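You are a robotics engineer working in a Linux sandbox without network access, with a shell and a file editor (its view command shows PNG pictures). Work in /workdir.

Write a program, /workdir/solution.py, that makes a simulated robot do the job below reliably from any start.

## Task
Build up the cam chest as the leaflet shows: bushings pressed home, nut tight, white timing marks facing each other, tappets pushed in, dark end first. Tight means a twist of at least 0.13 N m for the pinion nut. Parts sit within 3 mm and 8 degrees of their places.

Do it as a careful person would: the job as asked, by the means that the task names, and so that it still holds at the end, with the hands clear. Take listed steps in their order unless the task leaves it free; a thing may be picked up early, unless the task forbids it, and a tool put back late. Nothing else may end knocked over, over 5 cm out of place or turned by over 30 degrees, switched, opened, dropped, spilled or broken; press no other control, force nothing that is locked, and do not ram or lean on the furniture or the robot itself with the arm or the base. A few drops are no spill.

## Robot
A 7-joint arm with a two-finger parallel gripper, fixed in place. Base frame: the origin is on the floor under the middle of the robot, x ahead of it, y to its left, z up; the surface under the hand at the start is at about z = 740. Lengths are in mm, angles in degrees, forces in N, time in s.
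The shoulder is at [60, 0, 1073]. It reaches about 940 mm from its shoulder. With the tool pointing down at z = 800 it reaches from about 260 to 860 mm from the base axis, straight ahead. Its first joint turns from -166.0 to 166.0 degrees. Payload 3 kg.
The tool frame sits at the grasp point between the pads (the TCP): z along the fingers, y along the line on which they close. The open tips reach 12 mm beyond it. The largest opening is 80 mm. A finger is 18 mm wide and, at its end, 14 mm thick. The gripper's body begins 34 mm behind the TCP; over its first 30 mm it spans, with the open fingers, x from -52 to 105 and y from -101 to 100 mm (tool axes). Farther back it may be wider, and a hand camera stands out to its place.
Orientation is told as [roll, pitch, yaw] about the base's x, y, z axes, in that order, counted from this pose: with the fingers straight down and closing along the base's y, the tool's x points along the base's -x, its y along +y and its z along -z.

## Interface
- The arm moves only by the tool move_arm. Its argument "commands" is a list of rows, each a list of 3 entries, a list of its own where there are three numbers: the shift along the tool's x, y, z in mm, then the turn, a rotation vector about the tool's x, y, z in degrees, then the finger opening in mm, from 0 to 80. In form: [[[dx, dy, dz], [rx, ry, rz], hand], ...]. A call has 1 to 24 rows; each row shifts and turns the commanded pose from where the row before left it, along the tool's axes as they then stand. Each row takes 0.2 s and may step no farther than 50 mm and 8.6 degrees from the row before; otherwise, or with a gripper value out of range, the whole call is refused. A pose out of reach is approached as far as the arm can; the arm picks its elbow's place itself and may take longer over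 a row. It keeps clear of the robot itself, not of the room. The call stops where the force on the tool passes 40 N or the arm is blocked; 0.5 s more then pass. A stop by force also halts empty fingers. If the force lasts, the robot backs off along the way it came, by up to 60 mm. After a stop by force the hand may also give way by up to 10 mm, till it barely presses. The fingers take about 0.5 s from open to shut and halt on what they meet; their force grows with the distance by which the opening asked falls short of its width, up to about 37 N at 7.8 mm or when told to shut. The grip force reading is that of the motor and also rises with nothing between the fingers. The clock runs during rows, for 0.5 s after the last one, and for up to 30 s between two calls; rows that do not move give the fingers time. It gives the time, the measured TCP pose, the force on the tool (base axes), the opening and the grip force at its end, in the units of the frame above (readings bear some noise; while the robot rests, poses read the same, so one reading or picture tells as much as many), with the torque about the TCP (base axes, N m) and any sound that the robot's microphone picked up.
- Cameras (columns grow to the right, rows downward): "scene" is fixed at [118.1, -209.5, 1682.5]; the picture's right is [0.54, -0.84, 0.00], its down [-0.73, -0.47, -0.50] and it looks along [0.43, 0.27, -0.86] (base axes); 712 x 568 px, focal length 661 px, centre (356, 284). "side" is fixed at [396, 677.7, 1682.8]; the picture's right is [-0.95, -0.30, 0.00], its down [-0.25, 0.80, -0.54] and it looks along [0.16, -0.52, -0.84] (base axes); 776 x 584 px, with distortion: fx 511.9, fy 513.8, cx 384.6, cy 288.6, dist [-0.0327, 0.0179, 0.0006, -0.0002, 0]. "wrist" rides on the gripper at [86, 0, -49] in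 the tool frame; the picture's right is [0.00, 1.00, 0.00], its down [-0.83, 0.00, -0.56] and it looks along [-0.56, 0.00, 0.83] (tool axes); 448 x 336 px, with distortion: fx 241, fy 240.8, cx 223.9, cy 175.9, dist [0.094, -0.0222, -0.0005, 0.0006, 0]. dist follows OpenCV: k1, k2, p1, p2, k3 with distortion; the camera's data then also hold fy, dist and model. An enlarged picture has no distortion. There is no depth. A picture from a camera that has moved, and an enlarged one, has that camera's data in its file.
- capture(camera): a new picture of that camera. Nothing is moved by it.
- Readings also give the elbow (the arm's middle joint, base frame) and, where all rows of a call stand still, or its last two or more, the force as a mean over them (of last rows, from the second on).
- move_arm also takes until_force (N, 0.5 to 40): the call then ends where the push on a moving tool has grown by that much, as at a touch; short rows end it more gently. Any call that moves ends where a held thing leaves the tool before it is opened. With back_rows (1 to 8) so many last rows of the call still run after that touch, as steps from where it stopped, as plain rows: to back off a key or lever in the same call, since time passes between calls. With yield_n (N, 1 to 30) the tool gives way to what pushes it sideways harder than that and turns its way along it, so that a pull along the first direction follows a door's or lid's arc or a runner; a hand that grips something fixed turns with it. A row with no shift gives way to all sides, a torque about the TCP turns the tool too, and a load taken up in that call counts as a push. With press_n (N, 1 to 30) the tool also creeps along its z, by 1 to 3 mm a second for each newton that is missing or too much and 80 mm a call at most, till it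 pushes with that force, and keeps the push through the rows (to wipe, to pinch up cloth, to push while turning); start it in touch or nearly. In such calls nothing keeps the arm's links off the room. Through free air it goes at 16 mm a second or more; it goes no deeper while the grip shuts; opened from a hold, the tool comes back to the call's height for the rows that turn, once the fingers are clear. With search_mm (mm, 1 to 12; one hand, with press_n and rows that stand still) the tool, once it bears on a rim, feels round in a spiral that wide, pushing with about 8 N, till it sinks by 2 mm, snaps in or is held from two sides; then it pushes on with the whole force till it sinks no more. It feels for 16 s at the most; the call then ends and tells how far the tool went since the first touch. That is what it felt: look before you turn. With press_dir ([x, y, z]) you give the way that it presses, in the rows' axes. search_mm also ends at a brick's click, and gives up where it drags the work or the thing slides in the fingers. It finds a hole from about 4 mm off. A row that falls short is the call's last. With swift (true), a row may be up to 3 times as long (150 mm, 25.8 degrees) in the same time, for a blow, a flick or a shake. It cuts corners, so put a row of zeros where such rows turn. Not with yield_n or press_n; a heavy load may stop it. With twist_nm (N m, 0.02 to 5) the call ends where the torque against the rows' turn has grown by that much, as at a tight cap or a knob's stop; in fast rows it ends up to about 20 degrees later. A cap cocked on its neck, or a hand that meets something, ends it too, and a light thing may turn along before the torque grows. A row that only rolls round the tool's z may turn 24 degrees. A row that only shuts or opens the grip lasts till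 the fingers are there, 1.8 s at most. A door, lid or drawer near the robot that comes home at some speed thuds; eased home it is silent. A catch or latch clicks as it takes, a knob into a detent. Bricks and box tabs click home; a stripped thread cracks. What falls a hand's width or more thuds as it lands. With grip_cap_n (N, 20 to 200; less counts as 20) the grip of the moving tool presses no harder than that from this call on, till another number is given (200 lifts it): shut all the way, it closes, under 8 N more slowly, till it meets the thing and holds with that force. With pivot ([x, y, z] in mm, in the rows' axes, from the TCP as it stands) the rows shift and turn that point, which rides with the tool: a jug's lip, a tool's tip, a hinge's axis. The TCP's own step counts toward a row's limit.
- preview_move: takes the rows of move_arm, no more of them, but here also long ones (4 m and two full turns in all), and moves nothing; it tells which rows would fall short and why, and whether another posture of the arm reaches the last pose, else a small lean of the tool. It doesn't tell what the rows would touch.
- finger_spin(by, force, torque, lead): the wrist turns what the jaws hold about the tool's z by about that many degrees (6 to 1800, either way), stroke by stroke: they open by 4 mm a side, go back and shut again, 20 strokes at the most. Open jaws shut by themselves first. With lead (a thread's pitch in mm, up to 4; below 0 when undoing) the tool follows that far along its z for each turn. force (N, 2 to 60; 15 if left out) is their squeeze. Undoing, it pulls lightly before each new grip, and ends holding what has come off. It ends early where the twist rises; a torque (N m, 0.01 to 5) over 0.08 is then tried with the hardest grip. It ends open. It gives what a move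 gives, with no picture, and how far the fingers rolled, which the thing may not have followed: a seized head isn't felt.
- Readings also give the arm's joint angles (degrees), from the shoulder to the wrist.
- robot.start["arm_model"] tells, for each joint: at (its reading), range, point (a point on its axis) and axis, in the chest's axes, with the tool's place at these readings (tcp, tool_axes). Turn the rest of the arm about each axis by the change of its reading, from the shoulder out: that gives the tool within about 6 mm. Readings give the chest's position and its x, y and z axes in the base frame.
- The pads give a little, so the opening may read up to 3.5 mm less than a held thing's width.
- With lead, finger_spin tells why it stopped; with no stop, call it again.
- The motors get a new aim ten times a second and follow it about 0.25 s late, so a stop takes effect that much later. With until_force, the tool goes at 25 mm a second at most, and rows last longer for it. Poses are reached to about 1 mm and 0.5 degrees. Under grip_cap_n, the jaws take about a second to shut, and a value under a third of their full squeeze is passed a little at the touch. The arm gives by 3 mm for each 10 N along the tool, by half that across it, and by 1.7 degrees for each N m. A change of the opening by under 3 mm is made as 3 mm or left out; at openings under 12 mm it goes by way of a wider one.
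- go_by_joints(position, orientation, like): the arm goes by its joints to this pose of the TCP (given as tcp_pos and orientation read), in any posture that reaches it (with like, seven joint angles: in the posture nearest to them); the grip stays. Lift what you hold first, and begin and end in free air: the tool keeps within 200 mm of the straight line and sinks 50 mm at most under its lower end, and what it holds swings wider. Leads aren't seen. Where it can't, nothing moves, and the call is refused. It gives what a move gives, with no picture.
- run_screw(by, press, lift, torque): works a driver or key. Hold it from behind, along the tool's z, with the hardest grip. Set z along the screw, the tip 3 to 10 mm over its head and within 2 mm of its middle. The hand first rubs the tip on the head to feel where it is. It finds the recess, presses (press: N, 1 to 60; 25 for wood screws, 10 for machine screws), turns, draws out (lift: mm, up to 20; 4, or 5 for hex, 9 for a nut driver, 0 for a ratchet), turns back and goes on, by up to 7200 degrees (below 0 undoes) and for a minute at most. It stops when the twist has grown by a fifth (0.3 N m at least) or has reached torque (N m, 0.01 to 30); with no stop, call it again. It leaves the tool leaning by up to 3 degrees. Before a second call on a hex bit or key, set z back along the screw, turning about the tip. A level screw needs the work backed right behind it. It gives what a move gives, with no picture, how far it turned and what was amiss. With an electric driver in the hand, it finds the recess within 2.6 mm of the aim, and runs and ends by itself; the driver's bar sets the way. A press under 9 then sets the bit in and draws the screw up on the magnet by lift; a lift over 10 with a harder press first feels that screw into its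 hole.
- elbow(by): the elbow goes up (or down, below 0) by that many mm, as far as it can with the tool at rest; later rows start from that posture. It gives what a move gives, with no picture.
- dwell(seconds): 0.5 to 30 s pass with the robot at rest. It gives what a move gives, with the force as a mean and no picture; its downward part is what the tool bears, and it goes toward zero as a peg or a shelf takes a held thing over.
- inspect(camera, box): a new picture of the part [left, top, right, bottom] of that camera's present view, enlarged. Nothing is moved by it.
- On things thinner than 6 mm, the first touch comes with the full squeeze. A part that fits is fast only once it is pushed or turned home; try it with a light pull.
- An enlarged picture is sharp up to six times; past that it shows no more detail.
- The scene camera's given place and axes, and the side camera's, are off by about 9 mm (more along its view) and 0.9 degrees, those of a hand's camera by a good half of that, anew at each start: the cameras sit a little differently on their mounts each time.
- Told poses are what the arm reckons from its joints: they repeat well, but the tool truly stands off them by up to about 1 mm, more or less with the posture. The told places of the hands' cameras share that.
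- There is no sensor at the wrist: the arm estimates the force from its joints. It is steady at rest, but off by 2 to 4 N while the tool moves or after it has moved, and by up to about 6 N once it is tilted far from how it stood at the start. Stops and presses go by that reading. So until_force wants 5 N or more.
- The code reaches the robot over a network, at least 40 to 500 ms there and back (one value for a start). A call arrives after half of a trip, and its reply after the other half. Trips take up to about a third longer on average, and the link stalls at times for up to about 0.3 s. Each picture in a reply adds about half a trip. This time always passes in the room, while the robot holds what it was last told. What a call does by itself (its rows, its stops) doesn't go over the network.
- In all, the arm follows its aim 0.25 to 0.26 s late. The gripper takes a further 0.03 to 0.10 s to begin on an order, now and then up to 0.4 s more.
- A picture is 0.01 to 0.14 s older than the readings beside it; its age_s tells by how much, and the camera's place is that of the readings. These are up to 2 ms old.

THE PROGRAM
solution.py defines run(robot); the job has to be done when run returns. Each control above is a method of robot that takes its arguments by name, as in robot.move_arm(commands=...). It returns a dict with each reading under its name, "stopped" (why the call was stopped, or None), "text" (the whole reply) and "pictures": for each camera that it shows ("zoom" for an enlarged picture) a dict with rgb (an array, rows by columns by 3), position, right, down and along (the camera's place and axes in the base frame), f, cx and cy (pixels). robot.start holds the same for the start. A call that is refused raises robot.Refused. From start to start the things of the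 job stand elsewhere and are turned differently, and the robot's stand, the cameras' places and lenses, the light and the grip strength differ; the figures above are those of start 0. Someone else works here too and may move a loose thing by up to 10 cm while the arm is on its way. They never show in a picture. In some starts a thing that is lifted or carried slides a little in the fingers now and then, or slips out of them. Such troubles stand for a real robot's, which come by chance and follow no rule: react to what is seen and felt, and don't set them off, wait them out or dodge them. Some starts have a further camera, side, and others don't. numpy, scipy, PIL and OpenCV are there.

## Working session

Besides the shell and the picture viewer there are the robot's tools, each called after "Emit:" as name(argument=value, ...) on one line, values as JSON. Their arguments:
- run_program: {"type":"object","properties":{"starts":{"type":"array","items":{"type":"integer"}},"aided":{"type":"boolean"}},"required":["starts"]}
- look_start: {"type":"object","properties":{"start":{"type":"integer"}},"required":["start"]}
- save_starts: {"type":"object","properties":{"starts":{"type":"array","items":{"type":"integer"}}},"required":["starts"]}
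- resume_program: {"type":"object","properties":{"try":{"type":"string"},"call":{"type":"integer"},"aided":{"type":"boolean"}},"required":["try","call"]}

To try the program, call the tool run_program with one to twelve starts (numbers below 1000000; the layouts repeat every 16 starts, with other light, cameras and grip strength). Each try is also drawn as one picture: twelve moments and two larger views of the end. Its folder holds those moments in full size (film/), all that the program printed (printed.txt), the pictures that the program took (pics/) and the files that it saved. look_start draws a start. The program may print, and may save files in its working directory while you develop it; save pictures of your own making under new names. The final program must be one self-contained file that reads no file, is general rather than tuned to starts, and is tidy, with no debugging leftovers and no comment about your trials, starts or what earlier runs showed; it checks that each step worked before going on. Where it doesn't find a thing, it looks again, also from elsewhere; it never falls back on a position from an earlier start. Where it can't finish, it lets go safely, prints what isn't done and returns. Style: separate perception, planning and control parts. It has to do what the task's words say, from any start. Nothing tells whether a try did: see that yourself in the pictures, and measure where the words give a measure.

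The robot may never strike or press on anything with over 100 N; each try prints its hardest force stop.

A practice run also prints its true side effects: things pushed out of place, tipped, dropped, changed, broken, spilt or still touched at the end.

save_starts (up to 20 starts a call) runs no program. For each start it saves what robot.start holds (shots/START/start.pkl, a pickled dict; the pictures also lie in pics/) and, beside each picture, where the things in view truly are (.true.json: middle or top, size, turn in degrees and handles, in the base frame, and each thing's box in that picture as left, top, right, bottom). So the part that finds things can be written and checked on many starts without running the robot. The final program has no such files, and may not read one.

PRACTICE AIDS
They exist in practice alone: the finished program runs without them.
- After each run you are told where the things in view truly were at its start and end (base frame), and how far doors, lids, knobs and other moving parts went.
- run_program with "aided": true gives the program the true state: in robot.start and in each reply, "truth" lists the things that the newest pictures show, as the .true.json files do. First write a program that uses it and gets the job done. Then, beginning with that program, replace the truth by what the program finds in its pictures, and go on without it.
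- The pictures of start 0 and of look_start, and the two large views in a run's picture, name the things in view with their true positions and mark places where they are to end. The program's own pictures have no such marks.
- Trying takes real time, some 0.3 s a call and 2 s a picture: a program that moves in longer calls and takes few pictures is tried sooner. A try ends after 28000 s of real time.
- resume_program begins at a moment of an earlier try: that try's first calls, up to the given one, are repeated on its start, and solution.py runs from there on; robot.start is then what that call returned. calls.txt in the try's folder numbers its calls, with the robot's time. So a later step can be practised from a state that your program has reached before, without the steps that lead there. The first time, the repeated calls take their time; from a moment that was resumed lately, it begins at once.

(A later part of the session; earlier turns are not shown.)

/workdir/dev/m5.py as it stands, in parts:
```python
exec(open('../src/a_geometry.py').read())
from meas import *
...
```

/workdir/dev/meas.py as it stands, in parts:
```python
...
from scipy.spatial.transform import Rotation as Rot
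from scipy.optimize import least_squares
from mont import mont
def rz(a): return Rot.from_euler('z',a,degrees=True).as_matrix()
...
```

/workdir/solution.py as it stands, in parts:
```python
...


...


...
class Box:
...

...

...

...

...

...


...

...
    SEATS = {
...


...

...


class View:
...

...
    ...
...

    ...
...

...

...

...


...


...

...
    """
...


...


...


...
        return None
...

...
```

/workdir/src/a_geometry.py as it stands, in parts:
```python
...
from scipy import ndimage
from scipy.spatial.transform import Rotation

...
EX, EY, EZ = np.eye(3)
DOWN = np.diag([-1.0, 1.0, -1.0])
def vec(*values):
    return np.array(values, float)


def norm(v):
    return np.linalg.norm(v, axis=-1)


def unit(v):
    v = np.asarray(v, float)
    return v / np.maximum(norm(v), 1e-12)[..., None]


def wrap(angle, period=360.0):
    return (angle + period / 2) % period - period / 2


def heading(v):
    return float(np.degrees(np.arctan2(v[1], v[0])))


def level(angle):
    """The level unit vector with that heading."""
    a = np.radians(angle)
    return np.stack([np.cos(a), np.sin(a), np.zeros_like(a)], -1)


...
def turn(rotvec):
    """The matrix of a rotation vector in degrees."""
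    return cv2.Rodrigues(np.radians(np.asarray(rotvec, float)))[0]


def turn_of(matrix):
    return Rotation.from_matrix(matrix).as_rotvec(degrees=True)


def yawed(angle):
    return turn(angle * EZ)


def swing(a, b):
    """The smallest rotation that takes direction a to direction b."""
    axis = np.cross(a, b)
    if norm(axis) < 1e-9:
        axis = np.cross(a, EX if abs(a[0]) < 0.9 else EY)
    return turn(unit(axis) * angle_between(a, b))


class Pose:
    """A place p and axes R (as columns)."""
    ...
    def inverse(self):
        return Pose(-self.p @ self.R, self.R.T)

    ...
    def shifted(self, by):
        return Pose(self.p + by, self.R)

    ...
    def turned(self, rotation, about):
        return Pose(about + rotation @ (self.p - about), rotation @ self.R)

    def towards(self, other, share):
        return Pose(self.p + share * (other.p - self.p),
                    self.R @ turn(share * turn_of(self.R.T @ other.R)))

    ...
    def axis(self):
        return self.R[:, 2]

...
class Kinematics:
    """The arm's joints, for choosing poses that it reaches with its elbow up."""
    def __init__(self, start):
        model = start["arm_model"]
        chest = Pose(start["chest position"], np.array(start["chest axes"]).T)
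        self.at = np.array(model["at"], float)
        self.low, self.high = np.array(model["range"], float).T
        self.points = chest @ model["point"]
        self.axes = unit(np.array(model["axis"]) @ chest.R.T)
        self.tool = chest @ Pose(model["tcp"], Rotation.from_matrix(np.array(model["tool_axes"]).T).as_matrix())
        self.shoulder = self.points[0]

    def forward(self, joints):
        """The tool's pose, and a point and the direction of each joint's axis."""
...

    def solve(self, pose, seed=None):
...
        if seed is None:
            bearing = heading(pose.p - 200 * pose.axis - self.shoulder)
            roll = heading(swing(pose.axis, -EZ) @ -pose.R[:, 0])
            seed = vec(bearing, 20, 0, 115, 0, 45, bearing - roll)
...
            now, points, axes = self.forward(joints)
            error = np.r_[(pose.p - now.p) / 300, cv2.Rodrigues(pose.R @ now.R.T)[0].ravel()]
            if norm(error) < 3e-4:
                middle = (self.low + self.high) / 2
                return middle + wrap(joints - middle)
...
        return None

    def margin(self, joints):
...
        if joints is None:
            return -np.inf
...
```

View /workdir/pics/t.png

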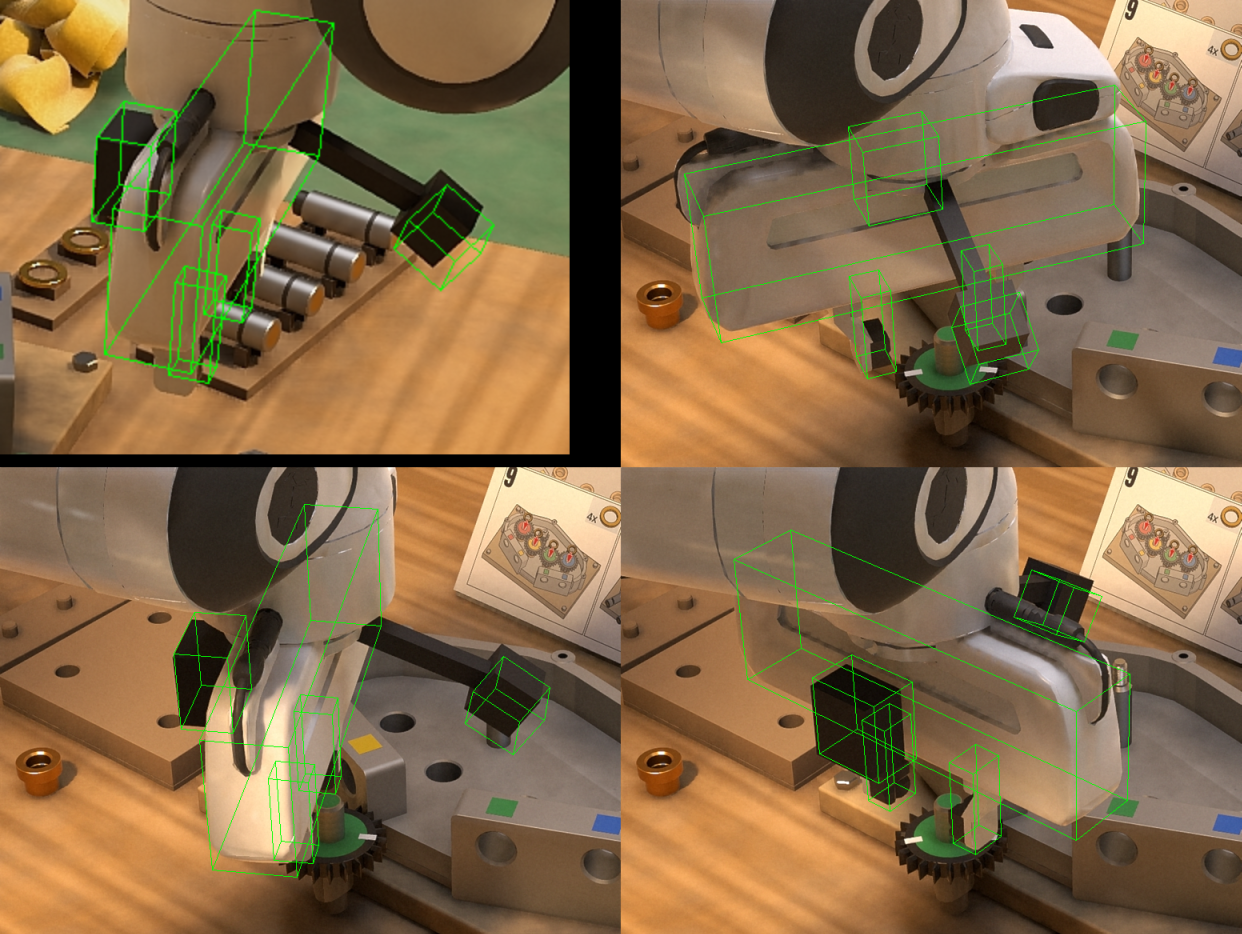

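```bash
cd /workdir
python3 - <<'E'
s=open('src/a_geometry.py').read()
i=s.index('    def solve(self, pose, seed=None):')
s=s[:i]+'''    def solve(self, pose, seed=None):
        """Joint angles for a pose: the nearest to a seed, else with the elbow up. None if out of reach."""
        pull = vec(0, 0, 0.5, 0, 0.05, 0, 0) if seed is None else np.zeros(7)
        if seed is None:
            bearing = heading(pose.p - 200 * pose.axis - self.shoulder)
            roll = heading(swing(pose.axis, -EZ) @ -pose.R[:, 0])
            seed = vec(bearing, 20, 0, 115, 0, 45, bearing - roll)
        joints = np.array(seed, float)
        for count in range(24):
            now, points, axes = self.forward(joints)
            error = np.r_[(pose.p - now.p) / 300, cv2.Rodrigues(pose.R @ now.R.T)[0].ravel()]
            if norm(error) < 3e-4:
                middle = (self.low + self.high) / 2
                return middle + wrap(joints - middle)
            J = np.c_[np.cross(axes, now.p - points) / 300, axes].T
            wish = -np.radians(joints) * pull * (count < 8)
            step = np.degrees(wish + J.T @ np.linalg.solve(J @ J.T + 1e-4 * np.eye(6), error - J @ wish))
            joints += step * min(1.0, 25 / np.abs(step).max())
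        return None

    def margin(self, joints):
        """Degrees left to the nearest joint stop or to a stretched elbow."""
        if joints is None:
            return -np.inf
        return min((joints - self.low).min(), (self.high - joints).min(), joints[3] - 38)
'''
open('src/a_geometry.py','w').write(s)
E
cat > src/b_drawings.py <<'E'


# ======================================================================================
# Drawings: the measures of the chest and the parts, and the edges that a camera sees of them
# ======================================================================================

def ring(centre, radius, ex=EX, ey=EY, spacing=1.5):
    """Points and tangents along a circle, as an array (n, 2, 3)."""
    count = max(12, int(2 * np.pi * radius / spacing))
    a = ((np.arange(count) + 0.5) * 2 * np.pi / count)[:, None]
    return np.stack([centre + radius * (np.cos(a) * ex + np.sin(a) * ey), np.cos(a) * ey - np.sin(a) * ex], 1)


def stroke(a, b, spacing=1.5):
    """Points and tangents along a straight edge."""
    a, b = np.asarray(a, float), np.asarray(b, float)
    count = max(2, int(norm(b - a) / spacing))
    share = ((np.arange(count) + 1) / (count + 1))[:, None]
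    return np.stack([a + share * (b - a), np.tile(unit(b - a), (count, 1))], 1)


def polygon(corners, spacing=1.5):
    return np.vstack([stroke(corners[i - 1], corners[i], spacing) for i in range(len(corners))])


def placed(edges, pose):
    return np.stack([pose @ edges[:, 0], edges[:, 1] @ pose.R.T], 1)


class Box:
    """A solid box between two corners, given in some frame."""

    def __init__(self, low, high, frame=Pose()):
        low, high = np.array(low, float), np.array(high, float)
        self.frame, self.half = frame @ Pose((low + high) / 2), np.abs(high - low) / 2

    def moved(self, pose):
        return Box(-self.half, self.half, pose @ self.frame)

    def distance(self, points):
        over = np.abs(self.frame.local(points)) - self.half
        return norm(np.maximum(over, 0)) + np.minimum(over.max(-1), 0)

    def hides(self, points, eye, grow=0.0):
        """Which points the box hides from the eye."""
        start = self.frame.local(points)
        way = self.frame.local(eye) - start + 1e-9
        a, b = (-self.half - grow - start) / way, (self.half + grow - start) / way
        enter, leave = np.minimum(a, b).max(-1), np.maximum(a, b).min(-1)
        return (enter < leave) & (leave > 0) & (enter < 1)

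    def skin(self, spacing):
        """Points all over the box's faces."""
        steps = [np.linspace(-h, h, int(np.ceil(2 * h / spacing)) + 1) for h in self.half]
        grid = np.stack(np.meshgrid(*steps), -1).reshape(-1, 3)
        return self.frame @ grid[(np.abs(grid) > self.half - 1e-6).any(1)]


def unhidden(edges, eye, boxes, grow=0.0):
    for box in boxes:
        edges = edges[~box.hides(edges[:, 0], eye, grow)]
    return edges


class Chest:
    """The cam chest. Its frame lies on the bench between the two middle bores, x towards the leaflet."""

    FLOOR, WALL_TOP, BLOCK_TOP, PLATE_TOP = 38.8, 72.4, 75.5, 12.0
    BORE_RADIUS, GUIDE_HEIGHT, GUIDE_INNER, GUIDE_OUTER = 10.2, 56.9, 36.4, 60.2
    SEATS = {
        "red": Pose((21.47, 79.88, 0), yawed(-22.5)),
        "yellow": Pose((0, 28.05, 0), yawed(-22.5)),
        "green": Pose((0, -28.05, 0), yawed(22.5)),
        "blue": Pose((21.47, -79.88, 0), yawed(22.5)),
    }
    SHAFT = vec(41.3, 19.8, 0)
    SHAFT_TOP = 93.7
    BOSSES = [(22.9, -130.9), (64.8, -107.9), (101.9, 19.5), (65.6, 106.3), (22.9, 130.9)]
    WALL = [(-6, -121), (22, -128), (44, -122), (63, -107), (72, -88), (96, 10), (96, 28), (63, 107), (44, 122),
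            (22, 128), (-6, 121)]

    def __init__(self):
        self.patches = {name: seat @ vec(-48.3, 0, self.BLOCK_TOP) for name, seat in self.SEATS.items()}
        self.blocks = [Box((-self.GUIDE_OUTER, -24 * side, 0), (-self.GUIDE_INNER, 78 * side, self.BLOCK_TOP),
                           self.SEATS[name]) for name, side in (("yellow", 1), ("green", -1))]
        self.walls = []
        for a, b in itertools.pairwise(np.array(self.WALL, float)):
            frame = Pose((*a, 0), yawed(heading(b - a)))
            self.walls.append(Box((-1, -5, 0), (norm(b - a) + 1, 5, self.WALL_TOP), frame))
        self.shaft = Box((-6.5, -6.5, 0), (6.5, 6.5, self.SHAFT_TOP), Pose(self.SHAFT))
        square = [vec(-48.3 + 7.1 * a, 7.1 * b, self.BLOCK_TOP) for a, b in ((1, 1), (1, -1), (-1, -1), (-1, 1))]
        self.top = np.vstack([placed(polygon(square), seat) for seat in self.SEATS.values()]
                             + [ring(vec(x, y, self.WALL_TOP), 2.58, spacing=0.8) for x, y in self.BOSSES])
        self.empty_bores = set(self.SEATS)

    def edges(self, eye):
        bores = [ring(self.SEATS[name].p + self.FLOOR * EZ, self.BORE_RADIUS) for name in sorted(self.empty_bores)]
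        return np.vstack([self.top] + [unhidden(bore, eye, self.blocks + self.walls + [self.shaft], 1) for bore in bores])


TOLD_CAMERA = Pose((86, 0, -48.7), np.array([[0, 1, 0], [-0.8268, 0, -0.5625], [-0.5625, 0, 0.8268]]).T)


def finger_boxes(opening):
    """The two fingers in the tool's frame: each is thin at its end and thicker at its root."""
    half = opening / 2
    return [box for side in (1, -1) for box in (
        Box((-9, side * half, -10), (9, side * (half + 14), 12)),
        Box((-10.5, side * (half + 1), -34), (10.5, side * (half + 26), -10)))]
E
cat > src/c_perception.py <<'E'


# ======================================================================================
# Perception
# ======================================================================================

class Mount:
    """How the hand camera truly sits, counted from its told place."""

    def __init__(self):
        self.error = Pose()


class View:
    """One undistorted picture of the hand camera."""

    def __init__(self, picture, mount, opening):
        self.rgb = np.asarray(picture["rgb"], np.uint8)
        axes = np.array([picture["right"], picture["down"], picture["along"]], float).T
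        self.told = Pose(picture["position"], Rotation.from_matrix(axes).as_matrix())
        self.mount = mount
        self.f = float(picture["f"])
        self.centre = vec(picture["cx"], picture["cy"]) - 0.5
        self.size = vec(self.rgb.shape[1], self.rgb.shape[0])
        self.fingers = [box.moved(self.told @ TOLD_CAMERA.inverse()) for box in finger_boxes(opening)]
        self._smooth = None

    @property
    def smooth(self):
        if self._smooth is None:
            self._smooth = cv2.GaussianBlur(self.rgb.astype(np.float32), (0, 0), 0.8)
        return self._smooth

    @property
    def camera(self):
        return self.told @ self.mount.error

    def project(self, points):
        local = self.camera.local(points)
        return self.centre + self.f * local[..., :2] / np.maximum(local[..., 2:], 1.0)

    def shows(self, pixels, border=3):
        return ((pixels >= border) & (pixels <= self.size - 1 - border)).all(-1)

    def scale(self, point):
        """Pixels per mm at that point."""
        return self.f / max(self.camera.local(point)[2], 1.0)

    def onto_level(self, pixels, height):
        camera = self.camera
        flat = (np.asarray(pixels, float) - self.centre) / self.f
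        rays = np.concatenate([flat, np.ones_like(flat[..., :1])], -1) @ camera.R.T
        return camera.p + rays * (height - camera.p[2]) / np.minimum(rays[..., 2:], -1e-3)

    def sample(self, pixels):
        """The colours at an array (rows, columns, 2) of pixels."""
        return cv2.remap(self.smooth, pixels.astype(np.float32), None, cv2.INTER_LINEAR, borderMode=cv2.BORDER_REPLICATE)

    def trace(self, shape, pose, screens=()):
        """The shape's visible edges: their points, their pixels and their normals in the picture."""
        eye = self.camera.p
        edges = unhidden(placed(shape.edges(pose.local(eye)), pose), eye, [*self.fingers, *screens], 0.7)
        pixels = self.project(edges[:, 0])
        along = unit(self.project(edges[:, 0] + 0.05 * edges[:, 1]) - pixels)
        keep = self.shows(pixels)
        return edges[keep, 0], pixels[keep], along[keep, ::-1] * (-1, 1)

    def nearest_edges(self, pixels, normals, reach):
        """Along each normal, the offset of the likeliest edge within about `reach` pixels, and a weight for it."""
        step = 0.5 if reach < 3 else 1.0
        offsets = np.arange(-np.ceil(2.5 * reach + 2), np.ceil(2.5 * reach + 2) + 0.1, step)
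        line = pixels[:, None] + offsets[:, None] * normals[:, None]
        aside = 1.5 * normals[:, None, ::-1] * (-1, 1)
        left, middle, right = self.sample(line - aside), self.sample(line), self.sample(line + aside)
        profile = (left + middle + right) / 3
        across = norm(profile[:, 2:] - profile[:, :-2]) / (2 * step)
        along = norm(right - left)[:, 1:-1] / 3
        faint = 2.0 + 0.025 * norm(profile[:, 1:-1])
        strength = across ** 2 / (across ** 2 + 3 * along ** 2 + faint ** 2)
        peak = (across[:, 1:-1] >= across[:, :-2]) & (across[:, 1:-1] > across[:, 2:])
        weights = peak * strength[:, 1:-1] * np.exp(-0.5 * (offsets[2:-2] / reach) ** 2)
        rows, best = np.arange(len(pixels)), weights.argmax(1)
        a, b, c = (across[rows, best + k] for k in range(3))
        return offsets[best + 2] + 0.5 * step * np.clip((a - c) / np.minimum(a - 2 * b + c, -1e-6), -1, 1), weights[rows, best]

    def misfit(self, shape, pose, reach, screens=()):
        """Edge points, the directions in which the picture would shift them, by how many mm, and weights."""
        points, pixels, normals = self.trace(shape, pose, screens)
        if len(points) == 0:
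            return np.zeros((0, 3)), np.zeros((0, 3)), np.zeros(0), np.zeros(0)
        camera = self.camera
        scales = self.f / camera.local(points)[:, 2]
        offsets, weights = self.nearest_edges(pixels, normals, max(0.9, reach * scales.mean()))
        depthward = -((pixels - self.centre) * normals).sum(1) / self.f
        return points, np.c_[normals, depthward] @ camera.R.T, offsets / scales, weights


def motion_rows(points, directions, about):
    """How far a shift (mm) and a turn (degrees) about a point carry each point along its direction."""
    return np.c_[directions, np.radians(np.cross(points - about, directions))]


def fit_pose(shape, pose, views, reaches, freedom, screens=(), about=None):
    """Moves a shape onto the edges in the views. Freedom: how far it may shift and turn in each base axis.

    Gives the pose and the share of the shape's edges that the pictures bear out.
    """
    about = pose.p if about is None else about
    stiffness = np.diag(1 / np.maximum(np.array(freedom, float), 1e-4) ** 2)
    moved, support = np.zeros(6), 0.0
    for reach in reaches:
        points, directions, gaps, weights = map(np.concatenate, zip(*(v.misfit(shape, pose, reach, screens) for v in views)))
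        if len(points) < 10:
            return pose, 0.0
        rows = motion_rows(points, directions, about + moved[:3])
        weighted = rows.T * weights / (3 * reach) ** 2
        step = np.linalg.solve(weighted @ rows + stiffness, weighted @ gaps - stiffness @ moved)
        pose = pose.turned(turn(step[3:]), about + moved[:3]).shifted(step[:3])
        moved, support = moved + step, float(weights.mean())
    return pose, support


def calibrate(chest, pose, views, mount):
    """Fits the chest's pose and the camera's mount together to views from several sides."""
    stiffness = np.diag(1 / vec(20, 20, 5, 1e-3, 1e-3, 5, 8, 8, 8, 1, 1, 1) ** 2)
    support = 0.0
    for reach in (2, 1.5, 1, 1, 0.7, 0.5, 0.4, 0.4):
        rows, gaps, weights = [], [], []
        for view in views:
            points, directions, gap, weight = view.misfit(chest, pose, reach)
            camera = view.camera
            rows.append(np.c_[motion_rows(points, directions, pose.p),
                              -motion_rows(camera.local(points), directions @ camera.R, 0)])
            gaps.append(gap)
            weights.append(weight)
        rows, gaps, weights = np.vstack(rows), np.concatenate(gaps), np.concatenate(weights)
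        weighted = rows.T * weights / (3 * reach) ** 2
        step = np.linalg.solve(weighted @ rows + stiffness, weighted @ gaps)
        pose = pose.turned(turn(step[3:6]), pose.p).shifted(step[:3])
        mount.error = mount.error @ Pose(step[6:9], turn(step[9:]))
        support = float(weights.mean())
    return pose, support


HUES = {"red": (-16, 11), "yellow": (36, 62), "green": (75, 165), "blue": (190, 265)}


def colour_mask(rgb, name):
    hue, saturation, value = cv2.split(cv2.cvtColor(np.asarray(rgb, np.float32) / 255, cv2.COLOR_RGB2HSV))
    low, high = HUES[name]
    vivid = {"red": 0.5, "yellow": 0.55, "green": 0.25, "blue": 0.2}[name]
    return (np.abs(wrap(hue - (low + high) / 2)) < (high - low) / 2) & (saturation > vivid) & (value > 0.1)


def colour_spots(view, name, height, smallest, largest):
    """Where spots of that colour and area (in square mm) would lie at that height."""
    _, _, stats, middles = cv2.connectedComponentsWithStats(colour_mask(view.smooth, name).astype(np.uint8))
    spots = view.onto_level(middles[1:], height)
    return [spot for spot, area in zip(spots, stats[1:, cv2.CC_STAT_AREA])
            if smallest < area / view.scale(spot) ** 2 < largest]


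def spot_chest(chest, view, bench):
    """The chest's rough pose from the pattern of its four coloured patches, or None."""
    spots = {name: colour_spots(view, name, bench + chest.BLOCK_TOP, 40, 450) for name in HUES}
    best, best_count = None, 2.2
    for first, second in itertools.combinations(HUES, 2):
        span = chest.patches[second] - chest.patches[first]
        for a, b in itertools.product(spots[first], spots[second]):
            if abs(norm(b - a) / norm(span) - 1) < 0.12:
                R = yawed(heading(b - a) - heading(span))
                pose = Pose((a + b) / 2 - R @ (chest.patches[first] + span / 2), R)
                count = sum(np.exp(-(norm(np.array(spots[name]) - pose @ patch).min() / 14) ** 2)
                            for name, patch in chest.patches.items() if spots[name])
                if count > best_count:
                    best, best_count = pose, count
    if best is None:
        return None
    pose, support = fit_pose(chest, best, [view], (5, 4, 3, 2, 1.5, 1, 1), (20, 20, 20, 0, 0, 5))
    return pose if support > 0.4 else None
E
cat > dev/ctl0.py <<'E'

import pickle, time
class Arm:
    def __init__(s,robot):
        s.robot=robot; s.K=Kinematics(robot.start); s.take(robot.start); s.aim=s.pose; s.grip=80.; s.log=[]; s.mount=Mount()
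    def take(s,rep):
        s.last=rep; s.pose=Pose(rep['tcp_pos'],Rotation.from_euler('xyz',rep['orientation'],degrees=True).as_matrix()@DOWN); s.q=np.array(rep['joint angles'])
        if rep['stopped']: print('STOP',rep['stopped'])
        if 'commanded pose is now' in rep['text']: s.aim=s.pose
        return rep
    def err(s): return (s.pose.p-s.aim.p).round(1),turn_of(s.pose.R@s.aim.R.T).round(1)
    def line(s,pose,step=45,tu=8,extra=0,**kw):
        n=int(max(1,np.ceil(norm(pose.p-s.aim.p)/step),np.ceil(norm(turn_of(s.aim.R.T@pose.R))/tu)))
        W=[s.aim.towards(pose,i/n) for i in range(n+1)]+[pose]*extra
        for i in range(0,n+extra,24):
            w=W[i:i+25]; s.aim=w[-1]
            rep=s.take(s.robot.move_arm(commands=[[a.local(b.p).tolist(),turn_of(a.R.T@b.R).tolist(),s.grip] for a,b in zip(w,w[1:])],**kw))
            if rep['stopped']: break
        return rep
    def jump(s,pose):
        q=s.K.solve(pose)
        if s.K.margin(q)<1: print('unreachable',pose.p,q); return False
        t=s.last['clock']
        try: rep=s.robot.go_by_joints(position=pose.p.tolist(),orientation=Rotation.from_matrix(pose.R@DOWN).as_euler('xyz',degrees=True).tolist(),like=q.tolist())
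        except s.robot.Refused as e: print('REFUSED',e); return False
        s.aim=pose; s.take(rep); print('jump',round(s.last['clock']-t,1),*s.err(),(s.q-q).round(),q.round(), rep['text'].split('clock')[0]); return True
    def shot(s,tag,u=224,v=168,k=1):
        w,h=224/k,168/k; u=np.clip(u,w,448-w); v=np.clip(v,h,336-h)
        rep=s.robot.inspect(camera='wrist',box=[float(x) for x in(u-w,v-h,u+w,v+h)]); pic=rep['pictures']['zoom']
        s.log.append(dict(tag=tag,pic=pic,p=s.pose.p,R=s.pose.R,q=s.q,opening=s.last['opening'],truth=rep.get('truth')))
        return View(pic,s.mount,s.last['opening'])
    def zoom(s,tag,P,k):
        l=(s.pose@TOLD_CAMERA@s.mount.error).local(P); x=l[:2]/l[2]; r2=x@x; u,v=vec(223.9,175.9)+241*x*(1+.094*r2-.0222*r2*r2)
        return s.shot(tag,u,v,k)
    def look(s,P,dist,yaw,pitch=0):
        R=yawed(yaw)@turn(pitch*EY)@DOWN; return s.at(P-dist*(R@TOLD_CAMERA.axis),R)
    def at(s,eye,R):
        ok=s.jump(Pose(eye-R@TOLD_CAMERA.p,R))
        return ok
    def save(s,name='log.pkl',**kw): pickle.dump(dict(log=s.log,mount=(s.mount.error.p,s.mount.error.R),**kw),open(name,'wb'))
def begin(robot):
    a=Arm(robot); ch=Chest(); sc=robot.start['pictures']['scene']; g=sc['position']+sc['along']*(740-sc['position'][2])/sc['along'][2]
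    b0=heading(g-a.K.shoulder)
    for db in (0,-35,35):
        b=b0+db; a.at(vec(60,0,1120)+400*level(b),yawed(b)@turn(12*EY)@DOWN); pose=spot_chest(ch,a.shot('find'),740)
        if pose is not None: break
    print('chest',g.round(),pose.p,pose.yaw)
    views=[]; C=pose@vec(10,0,60)
    for yaw,pitch,dist in [(0,30,300),(-80,0,240),(0,0,200),(90,0,240),(180,0,220),(180,28,300)]:
        if a.look(C,dist,pose.yaw+yaw,pitch):
            views+=[a.zoom('cal',pose@vec(10,y,60),2.2) for y in(-60,60)]
    pose,sup=calibrate(ch,pose,views,a.mount); print('cal',pose.p,pose.yaw,sup,a.mount.error.p,turn_of(a.mount.error.R))
    return a,ch,pose
E
cat > dev/x_survey.py <<'E'
def run(robot):
    a,ch,pose=begin(robot)
    for x,yaw,ys in ((110,180,(0,170,340,490)),(-130,0,(490,340,170,0,-170,-340,-490)),(110,180,(-490,-340,-170))):
        for y in ys:
            eye=pose@vec(x,y,340); b=heading(eye-a.K.shoulder)
            if a.at(eye,yawed((b+pose.yaw)/2+yaw if yaw==0 else b+yaw)@turn((24 if yaw==0 else 30)*EY)@DOWN):
                for u,v in itertools.product((0,448),(0,336)): a.shot('survey',u,v,1.85)
    a.save(chest=(pose.p,pose.R))
    print('.'*1500)
E
cat src/a_geometry.py src/b_drawings.py src/c_perception.py dev/ctl0.py dev/x_survey.py > solution.py
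cd dev; cat > t1.py <<'E'
for f in 'a_geometry b_drawings c_perception'.split(): exec(open(f'../src/{f}.py').read())
import pickle,time
L=pickle.load(open('../runs/005_start0/log.pkl','rb')); m=Mount(); ch=Chest()
Vs=[View(l['pic'],m,80) for l in L[:96]]
for i in range(0,96,16):
    p=spot_chest(ch,Vs[i],740); print(p and (p.p.round(1),round(p.yaw,1)))
t=time.time(); p,s=calibrate(ch,spot_chest(ch,Vs[0],740),Vs[1::8],m); print(p.p,p.yaw,s,m.error.p,turn_of(m.error.R),time.time()-t)
K=Kinematics(pickle.load(open('../shots/1/start.pkl','rb')))
for x in (380,470,600,720,850,930):
    print(x,[[int(max(-9,K.margin(K.solve(Pose([x,0,780],turn(np.cross(-EZ,level(d))*t)@yawed(d+180)@DOWN))))) for t in(15,30,45,60)] for d in (0,-30,-60,-90,-135,180)])
E
python3 t1.py
```

```text
(array([585.4,  76.5, 737.6]), 0.1)
(array([585.4,  65.9, 737.5]), 0.2)
(array([583.5,  76.7, 734.9]), -0.0)
(array([579.6,  78.3, 737.2]), 0.1)
(array([574.3,  74.6, 734.9]), -0.1)
None
[585.08176564  76.57698229 742.66065531] 0.6203354773333436 0.22448121284072323 [-1.10752841  2.78565116 -5.21934853] [-0.00840939  0.2874343  -0.49797404] 0.35375022888183594
380 [[0, -9, -9, -9], [5, 14, 9, 6], [14, 13, 13, 15], [12, 15, 19, 25], [13, 21, 31, 40], [14, 25, 36, 48]]
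470 [[14, -8, -9, -9], [15, 3, 24, 19], [23, 26, 26, 27], [25, 29, 33, 38], [29, 37, 47, 58], [31, 42, 55, 55]]
600 [[29, 8, -9, -9], [36, 17, 3, 0], [43, 45, 47, 48], [47, 51, 56, 57], [54, 61, 53, 43], [57, 58, 46, 24]]
720 [[29, 22, 0, -9], [49, 32, 16, 9], [56, 56, 54, 51], [54, 52, 48, 42], [50, 35, 10, -9], [45, 21, -9, -9]]
850 [[29, 29, 18, 0], [32, 39, 33, 14], [24, 30, 31, 30], [7, -3, -9, -9], [-9, -9, -9, -9], [-9, -9, -9, -9]]
930 [[-9, 9, 19, 16], [-9, -4, 12, 15], [-9, -9, -9, -9], [-9, -9, -9, -9], [-9, -9, -9, -9], [-9, -9, -9, -9]]
```

```bash
cd /workdir; python3 - <<'E'
s=open('src/c_perception.py').read()
s=s.replace('''def calibrate(chest, pose, views, mount):''','''def calibrate_roughly(chest, pose, sightings, mount):
    """Makes the chest's poses as spotted in single views agree, by moving the camera's mount."""
    marks = np.array([*chest.patches.values(), *(vec(x, y, chest.WALL_TOP) for x, y in chest.BOSSES)])
    seen = [(view, view.project(spotted @ marks)) for view, spotted in sightings]

    def unpack(x):
        mount.error = Pose(x[4:7], turn(x[7:]))
        return Pose(pose.p + x[:3], yawed(x[3]) @ pose.R)

    def misses(x):
        points = unpack(x) @ marks
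        return np.concatenate([(view.project(points) - pixels).ravel() for view, pixels in seen]
                              + [x / vec(20, 20, 10, 5, 8, 8, 8, 0.7, 0.7, 0.7)])

    return unpack(least_squares(misses, np.zeros(10), loss="soft_l1").x)


def calibrate(chest, pose, views, mount):''')
open('src/c_perception.py','w').write(s)
s=open('src/a_geometry.py').read()
s=s.replace("from scipy.spatial","from scipy.optimize import least_squares\nfrom scipy.spatial")
open('src/a_geometry.py','w').write(s)
s=open('dev/ctl0.py').read()
s=s.replace("views=[]; C","views=[]; wide=[]; C")
s=s.replace("            views+=[a.zoom","            wide.append(a.zoom('wide',C,1.15))\n            views+=[a.zoom")
s=s.replace("    pose,sup=calibrate(","    S=[(v,spot_chest(ch,v,740)) for v in wide]; print([p is not None for v,p in S]); pose=calibrate_roughly(ch,pose,[x for x in S if x[1]],a.mount)\n    pose,sup=calibrate(")
open('dev/ctl0.py','w').write(s)
s=open('dev/t1.py').read()
s=s.replace("t=time.time(); p,s=calibrate(ch,spot_chest(ch,Vs[0],740),","S=[(v,spot_chest(ch,v,740)) for v in Vs[::8]]; p=calibrate_roughly(ch,S[0][1],[x for x in S if x[1]],m); print(p.p,m.error.p)\nt=time.time(); p,s=calibrate(ch,p,")
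open('dev/t1.py','w').write(s[:s.index('K=Kin')])
E
cat src/a_geometry.py src/b_drawings.py src/c_perception.py dev/ctl0.py dev/x_survey.py > solution.py; cd dev; python3 t1.py | tail -2
```

```text
[579.91521724  71.12940041 740.15743375] [-4.76173886 -2.7871946  -5.55245457]
[579.8293806   71.08994865 739.9522804 ] 0.013333576727550853 0.64946715577622 [-3.71794136 -2.63030236 -5.5323911 ] [ 0.04290701 -0.34945453 -0.02004906] 0.32077980041503906
```

Emit:
run_program(starts=[4])

```text
start 4: the program ran to its end; ended at 64 s after 91 calls; force stops 0; side effects: none; picture: runs/006_start4/film.png
truly, at the start (base frame, mm): red cam gear middle [750.0, -370.0, 776.0], turned 60.0 degrees; yellow cam gear middle [458.0, -145.0, 776.0], turned 137.0 degrees; green cam gear middle [821.0, -248.0, 776.0], turned 127.0 degrees; blue cam gear middle [417.0, -237.0, 776.0], turned -110.0 degrees; oil pump worm middle [225.0, -363.0, 755.0], turned 107.0 degrees; pinion gear middle [95.0, -506.0, 745.0], turned 32.0 degrees; tappet middle [197.0, -556.0, 768.0], turned -132.0 degrees; brass shim middle [269.0, -602.0, 757.0], turned -135.0 degrees; tappet middle [166.0, -590.0, 768.0], turned -132.0 degrees; brass shim middle [236.0, -635.0, 757.0], turned -135.0 degrees; tappet middle [135.0, -624.0, 768.0], turned -132.0 degrees; brass shim middle [204.0, -667.0, 757.0], turned -135.0 degrees; tappet middle [104.0, -658.0, 768.0], turned -132.0 degrees; brass shim middle [171.0, -700.0, 757.0], turned -135.0 degrees; bronze bushing middle [507.0, -78.0, 750.0], turned 24.0 degrees; bronze bushing middle [652.0, -70.0, 750.0], turned 10.0 degrees
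truly, at the end (base frame, mm): red cam gear middle [750.0, -370.0, 776.0], turned 60.0 degrees; yellow cam gear middle [458.0, -145.0, 776.0], turned 137.0 degrees; green cam gear middle [821.0, -248.0, 776.0], turned 127.0 degrees; blue cam gear middle [417.0, -237.0, 776.0], turned -110.0 degrees; oil pump worm middle [225.0, -363.0, 755.0], turned 107.0 degrees; pinion gear middle [95.0, -506.0, 745.0], turned 32.0 degrees; tappet middle [197.0, -556.0, 768.0], turned -132.0 degrees; brass shim middle [269.0, -602.0, 757.0], turned -135.0 degrees; tappet middle [166.0, -590.0, 768.0], turned -132.0 degrees; brass shim middle [236.0, -635.0, 757.0], turned -135.0 degrees; tappet middle [135.0, -624.0, 768.0], turned -132.0 degrees; brass shim middle [204.0, -667.0, 757.0], turned -135.0 degrees; tappet middle [104.0, -658.0, 768.0], turned -132.0 degrees; brass shim middle [171.0, -700.0, 757.0], turned -135.0 degrees; bronze bushing middle [507.0, -78.0, 750.0], turned 24.0 degrees; bronze bushing middle [652.0, -70.0, 750.0], turned 10.0 degrees
. -0.] [-5. 36.  1. 75.  7. 92. 18.] 
jump 2.6 [-0.5 -0.1 -0.4] [ 0.  -0.4  0.1] [ 0. -0. -1.  0.  0. -0. -0.] [-16.  18.   1. 103.   5.  83.  12.] 
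jump 3.0 [ 0.9  0.8 -0. ] [0.3 0.2 0.1] [ 2.  0. -2. -0.  0.  0. -0.] [-33.   7.   0. 118.   2.  79.   4.] 
jump 2.3 [-0.2 -0.4  0.6] [ 0.1 -0.1 -0.1] [ 3. -0. -3. -0.  0. -0. -0.] [-53.   6.  -0. 119.  -1.  79.  -3.] 
jump 2.3 [-0.3  0.3  0.3] [ 0.1  0.  -0.1] [ 2.  0. -3. -0.  1.  0. -0.] [-71.  15.  -1. 107.  -5.  82. -10.] 
jump 3.3 [0.8 0.4 0.4] [0.1 0.1 0.2] [ 2. -0. -2. -0.  1.  0. -1.] [-85.  34.  -1.  79.  -7.  91. -17.] 
unreachable [ -32.89825945 -738.06447332  999.51285775] None
jump 5.6 [-0.1  0.2  0.3] [-0.1 -0.2  0. ] [-2. -0.  3.  0. -3. -0.  1.] [ -86.   38.   -0.   85.    0.   27. -180.] 
jump 3.1 [-0.1 -0.1 -0.8] [-0.  -0.  -0.1] [-1.  0.  1. -0. -1. -0.  1.] [ -78.   23.   -0.  110.    0.   17. -180.] 
jump 2.5 [ 0.5  0.1 -1. ] [-0.1 -0.  -0. ] [-0.  0.  0.  0. -0. -0.  0.] [ -66.   12.    0.  127.    0.   11. -180.] 
............................................................................................................................................................................................................................................................................................................................................................................................................................................................................................................................................................................................................................................................................................................................................................................................................................................................................................................................................................................................................................................................................................................................................................................................................................................................................................................................................................................................................................................................................................................................................................
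```

```bash
cd /workdir; head -18 runs/006_start4/printed.txt | cut -c1-170
sed -i "s/    print('.'\*1500)//; s/^def run(robot):/def run(robot):\n    import sys; sys.stdout=open('out.txt','w',buffering=1)/" dev/x_survey.py
sed -i "s/((110,180,(0,170,340,490))/((90,180,(0,170,320,460))/; s/(110,180,(-490,-340,-170))/(90,180,(-460,-320,-170))/; s/eye=pose@vec(x,y,340); b=heading(eye-a.K.shoulder)/eye=pose@vec(x,y,340); b=heading(eye-a.K.shoulder); eye-=level(b)*max(0,norm((eye-a.K.shoulder)[:2])-(560 if yaw==0 else 800))/" dev/x_survey.py
cat src/a_geometry.py src/b_drawings.py src/c_perception.py dev/ctl0.py dev/x_survey.py > solution.py
```

```text
jump 2.7 [ 0.5 -0.   0. ] [-0.1  0.   0.1] [-1. -0.  1.  0. -0. -0. -0.] [-55.  -5.  -0. 124.   0.  72.   0.] 
chest [ 403. -482.  740.] [ 392.86637491 -429.4818009   733.18958074] -44.193444318075464
jump 2.2 [ 0.1 -0.1 -0.3] [ 0.1  0.1 -0.1] [ 1.  0. -1. -0.  0.  0. -0.] [-50.  28.  -0.  86.  -3.  96.  -6.] 
jump 3.5 [ 0.3  0.  -0.4] [-0.1  0.1  0.1] [ 4.  0. -4. -0.  1. -0. -1.] [-47.   9.  -0. 128.   0.  43.  77.] 
jump 3.5 [-0.4 -0.3  0.6] [ 0.1 -0.1  0.2] [ 0. -0. -0. -0.  0.  0. -1.] [-52.  10.  -0. 132.   0.  38.  -8.] 
jump 3.8 [0.4 0.2 0.1] [ 0.2  0.2 -0.1] [-1.  0.  1. -0. -0.  0.  0.] [ -57.   12.   -0.  124.    0.   45. -103.] 
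jump 3.5 [ 0.1 -0.1  0. ] [0.1 0.1 0.1] [-1.  0.  1. -0. -0.  0.  0.] [ -52.   18.   -0.  118.    0.   45. -187.] 
jump 2.4 [0.5 0.  0.1] [-0.1  0.1  0.1] [-2.  0.  2. -0.  0.  0. -0.] [ -52.   -5.    1.  146.   16.   12. -202.] 
[True, True, True, True, True, True]
cal [ 389.77600235 -431.14375598  738.98233128] -45.47298670592536 0.6581754529078028 [ 0.02890938  0.26330142 -4.60188485] [-0.24528416 -0.54439913  1.16866584]
jump 2.5 [ 0.3 -0.7  0.1] [-0.1  0.1  0. ] [-2.  0.  2. -0. -1.  0.  1.] [ -51.    7.    0.  135.    0.    9. -180.] 
jump 3.0 [ 0.1  0.3 -0.3] [-0.1 -0.1 -0. ] [-3.  0.  3.  0. -1. -0.  1.] [ -36.    7.    0.  134.    0.    9. -180.] 
jump 2.2 [-0.1 -0.2 -0.2] [ 0.1  0.2 -0.1] [-1. -0.  1. -0. -1.  0.  1.] [ -23.   14.    0.  124.    0.   12. -180.] 
jump 2.3 [-0.4 -0.1 -0.1] [-0.1  0.  -0.3] [-0.  0.  0.  0. -1. -0.  1.] [ -12.   24.   -0.  108.    0.   18. -180.] 
jump 7.2 [ 0.3  0.2 -0.3] [ 0.1 -0.2  0.1] [ 1. -0. -1.  0.  1. -0. -0.] [-5. 36.  1. 75.  7. 92. 18.] 
jump 2.6 [-0.5 -0.1 -0.4] [ 0.  -0.4  0.1] [ 0. -0. -1.  0.  0. -0. -0.] [-16.  18.   1. 103.   5.  83.  12.] 
jump 3.0 [ 0.9  0.8 -0. ] [0.3 0.2 0.1] [ 2.  0. -2. -0.  0.  0. -0.] [-33.   7.   0. 118.   2.  79.   4.] 
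jump 2.3 [-0.2 -0.4  0.6] [ 0.1 -0.1 -0.1] [ 3. -0. -3. -0.  0. -0. -0.] [-53.   6.  -0. 119.  -1.  79.  -3.] 
```

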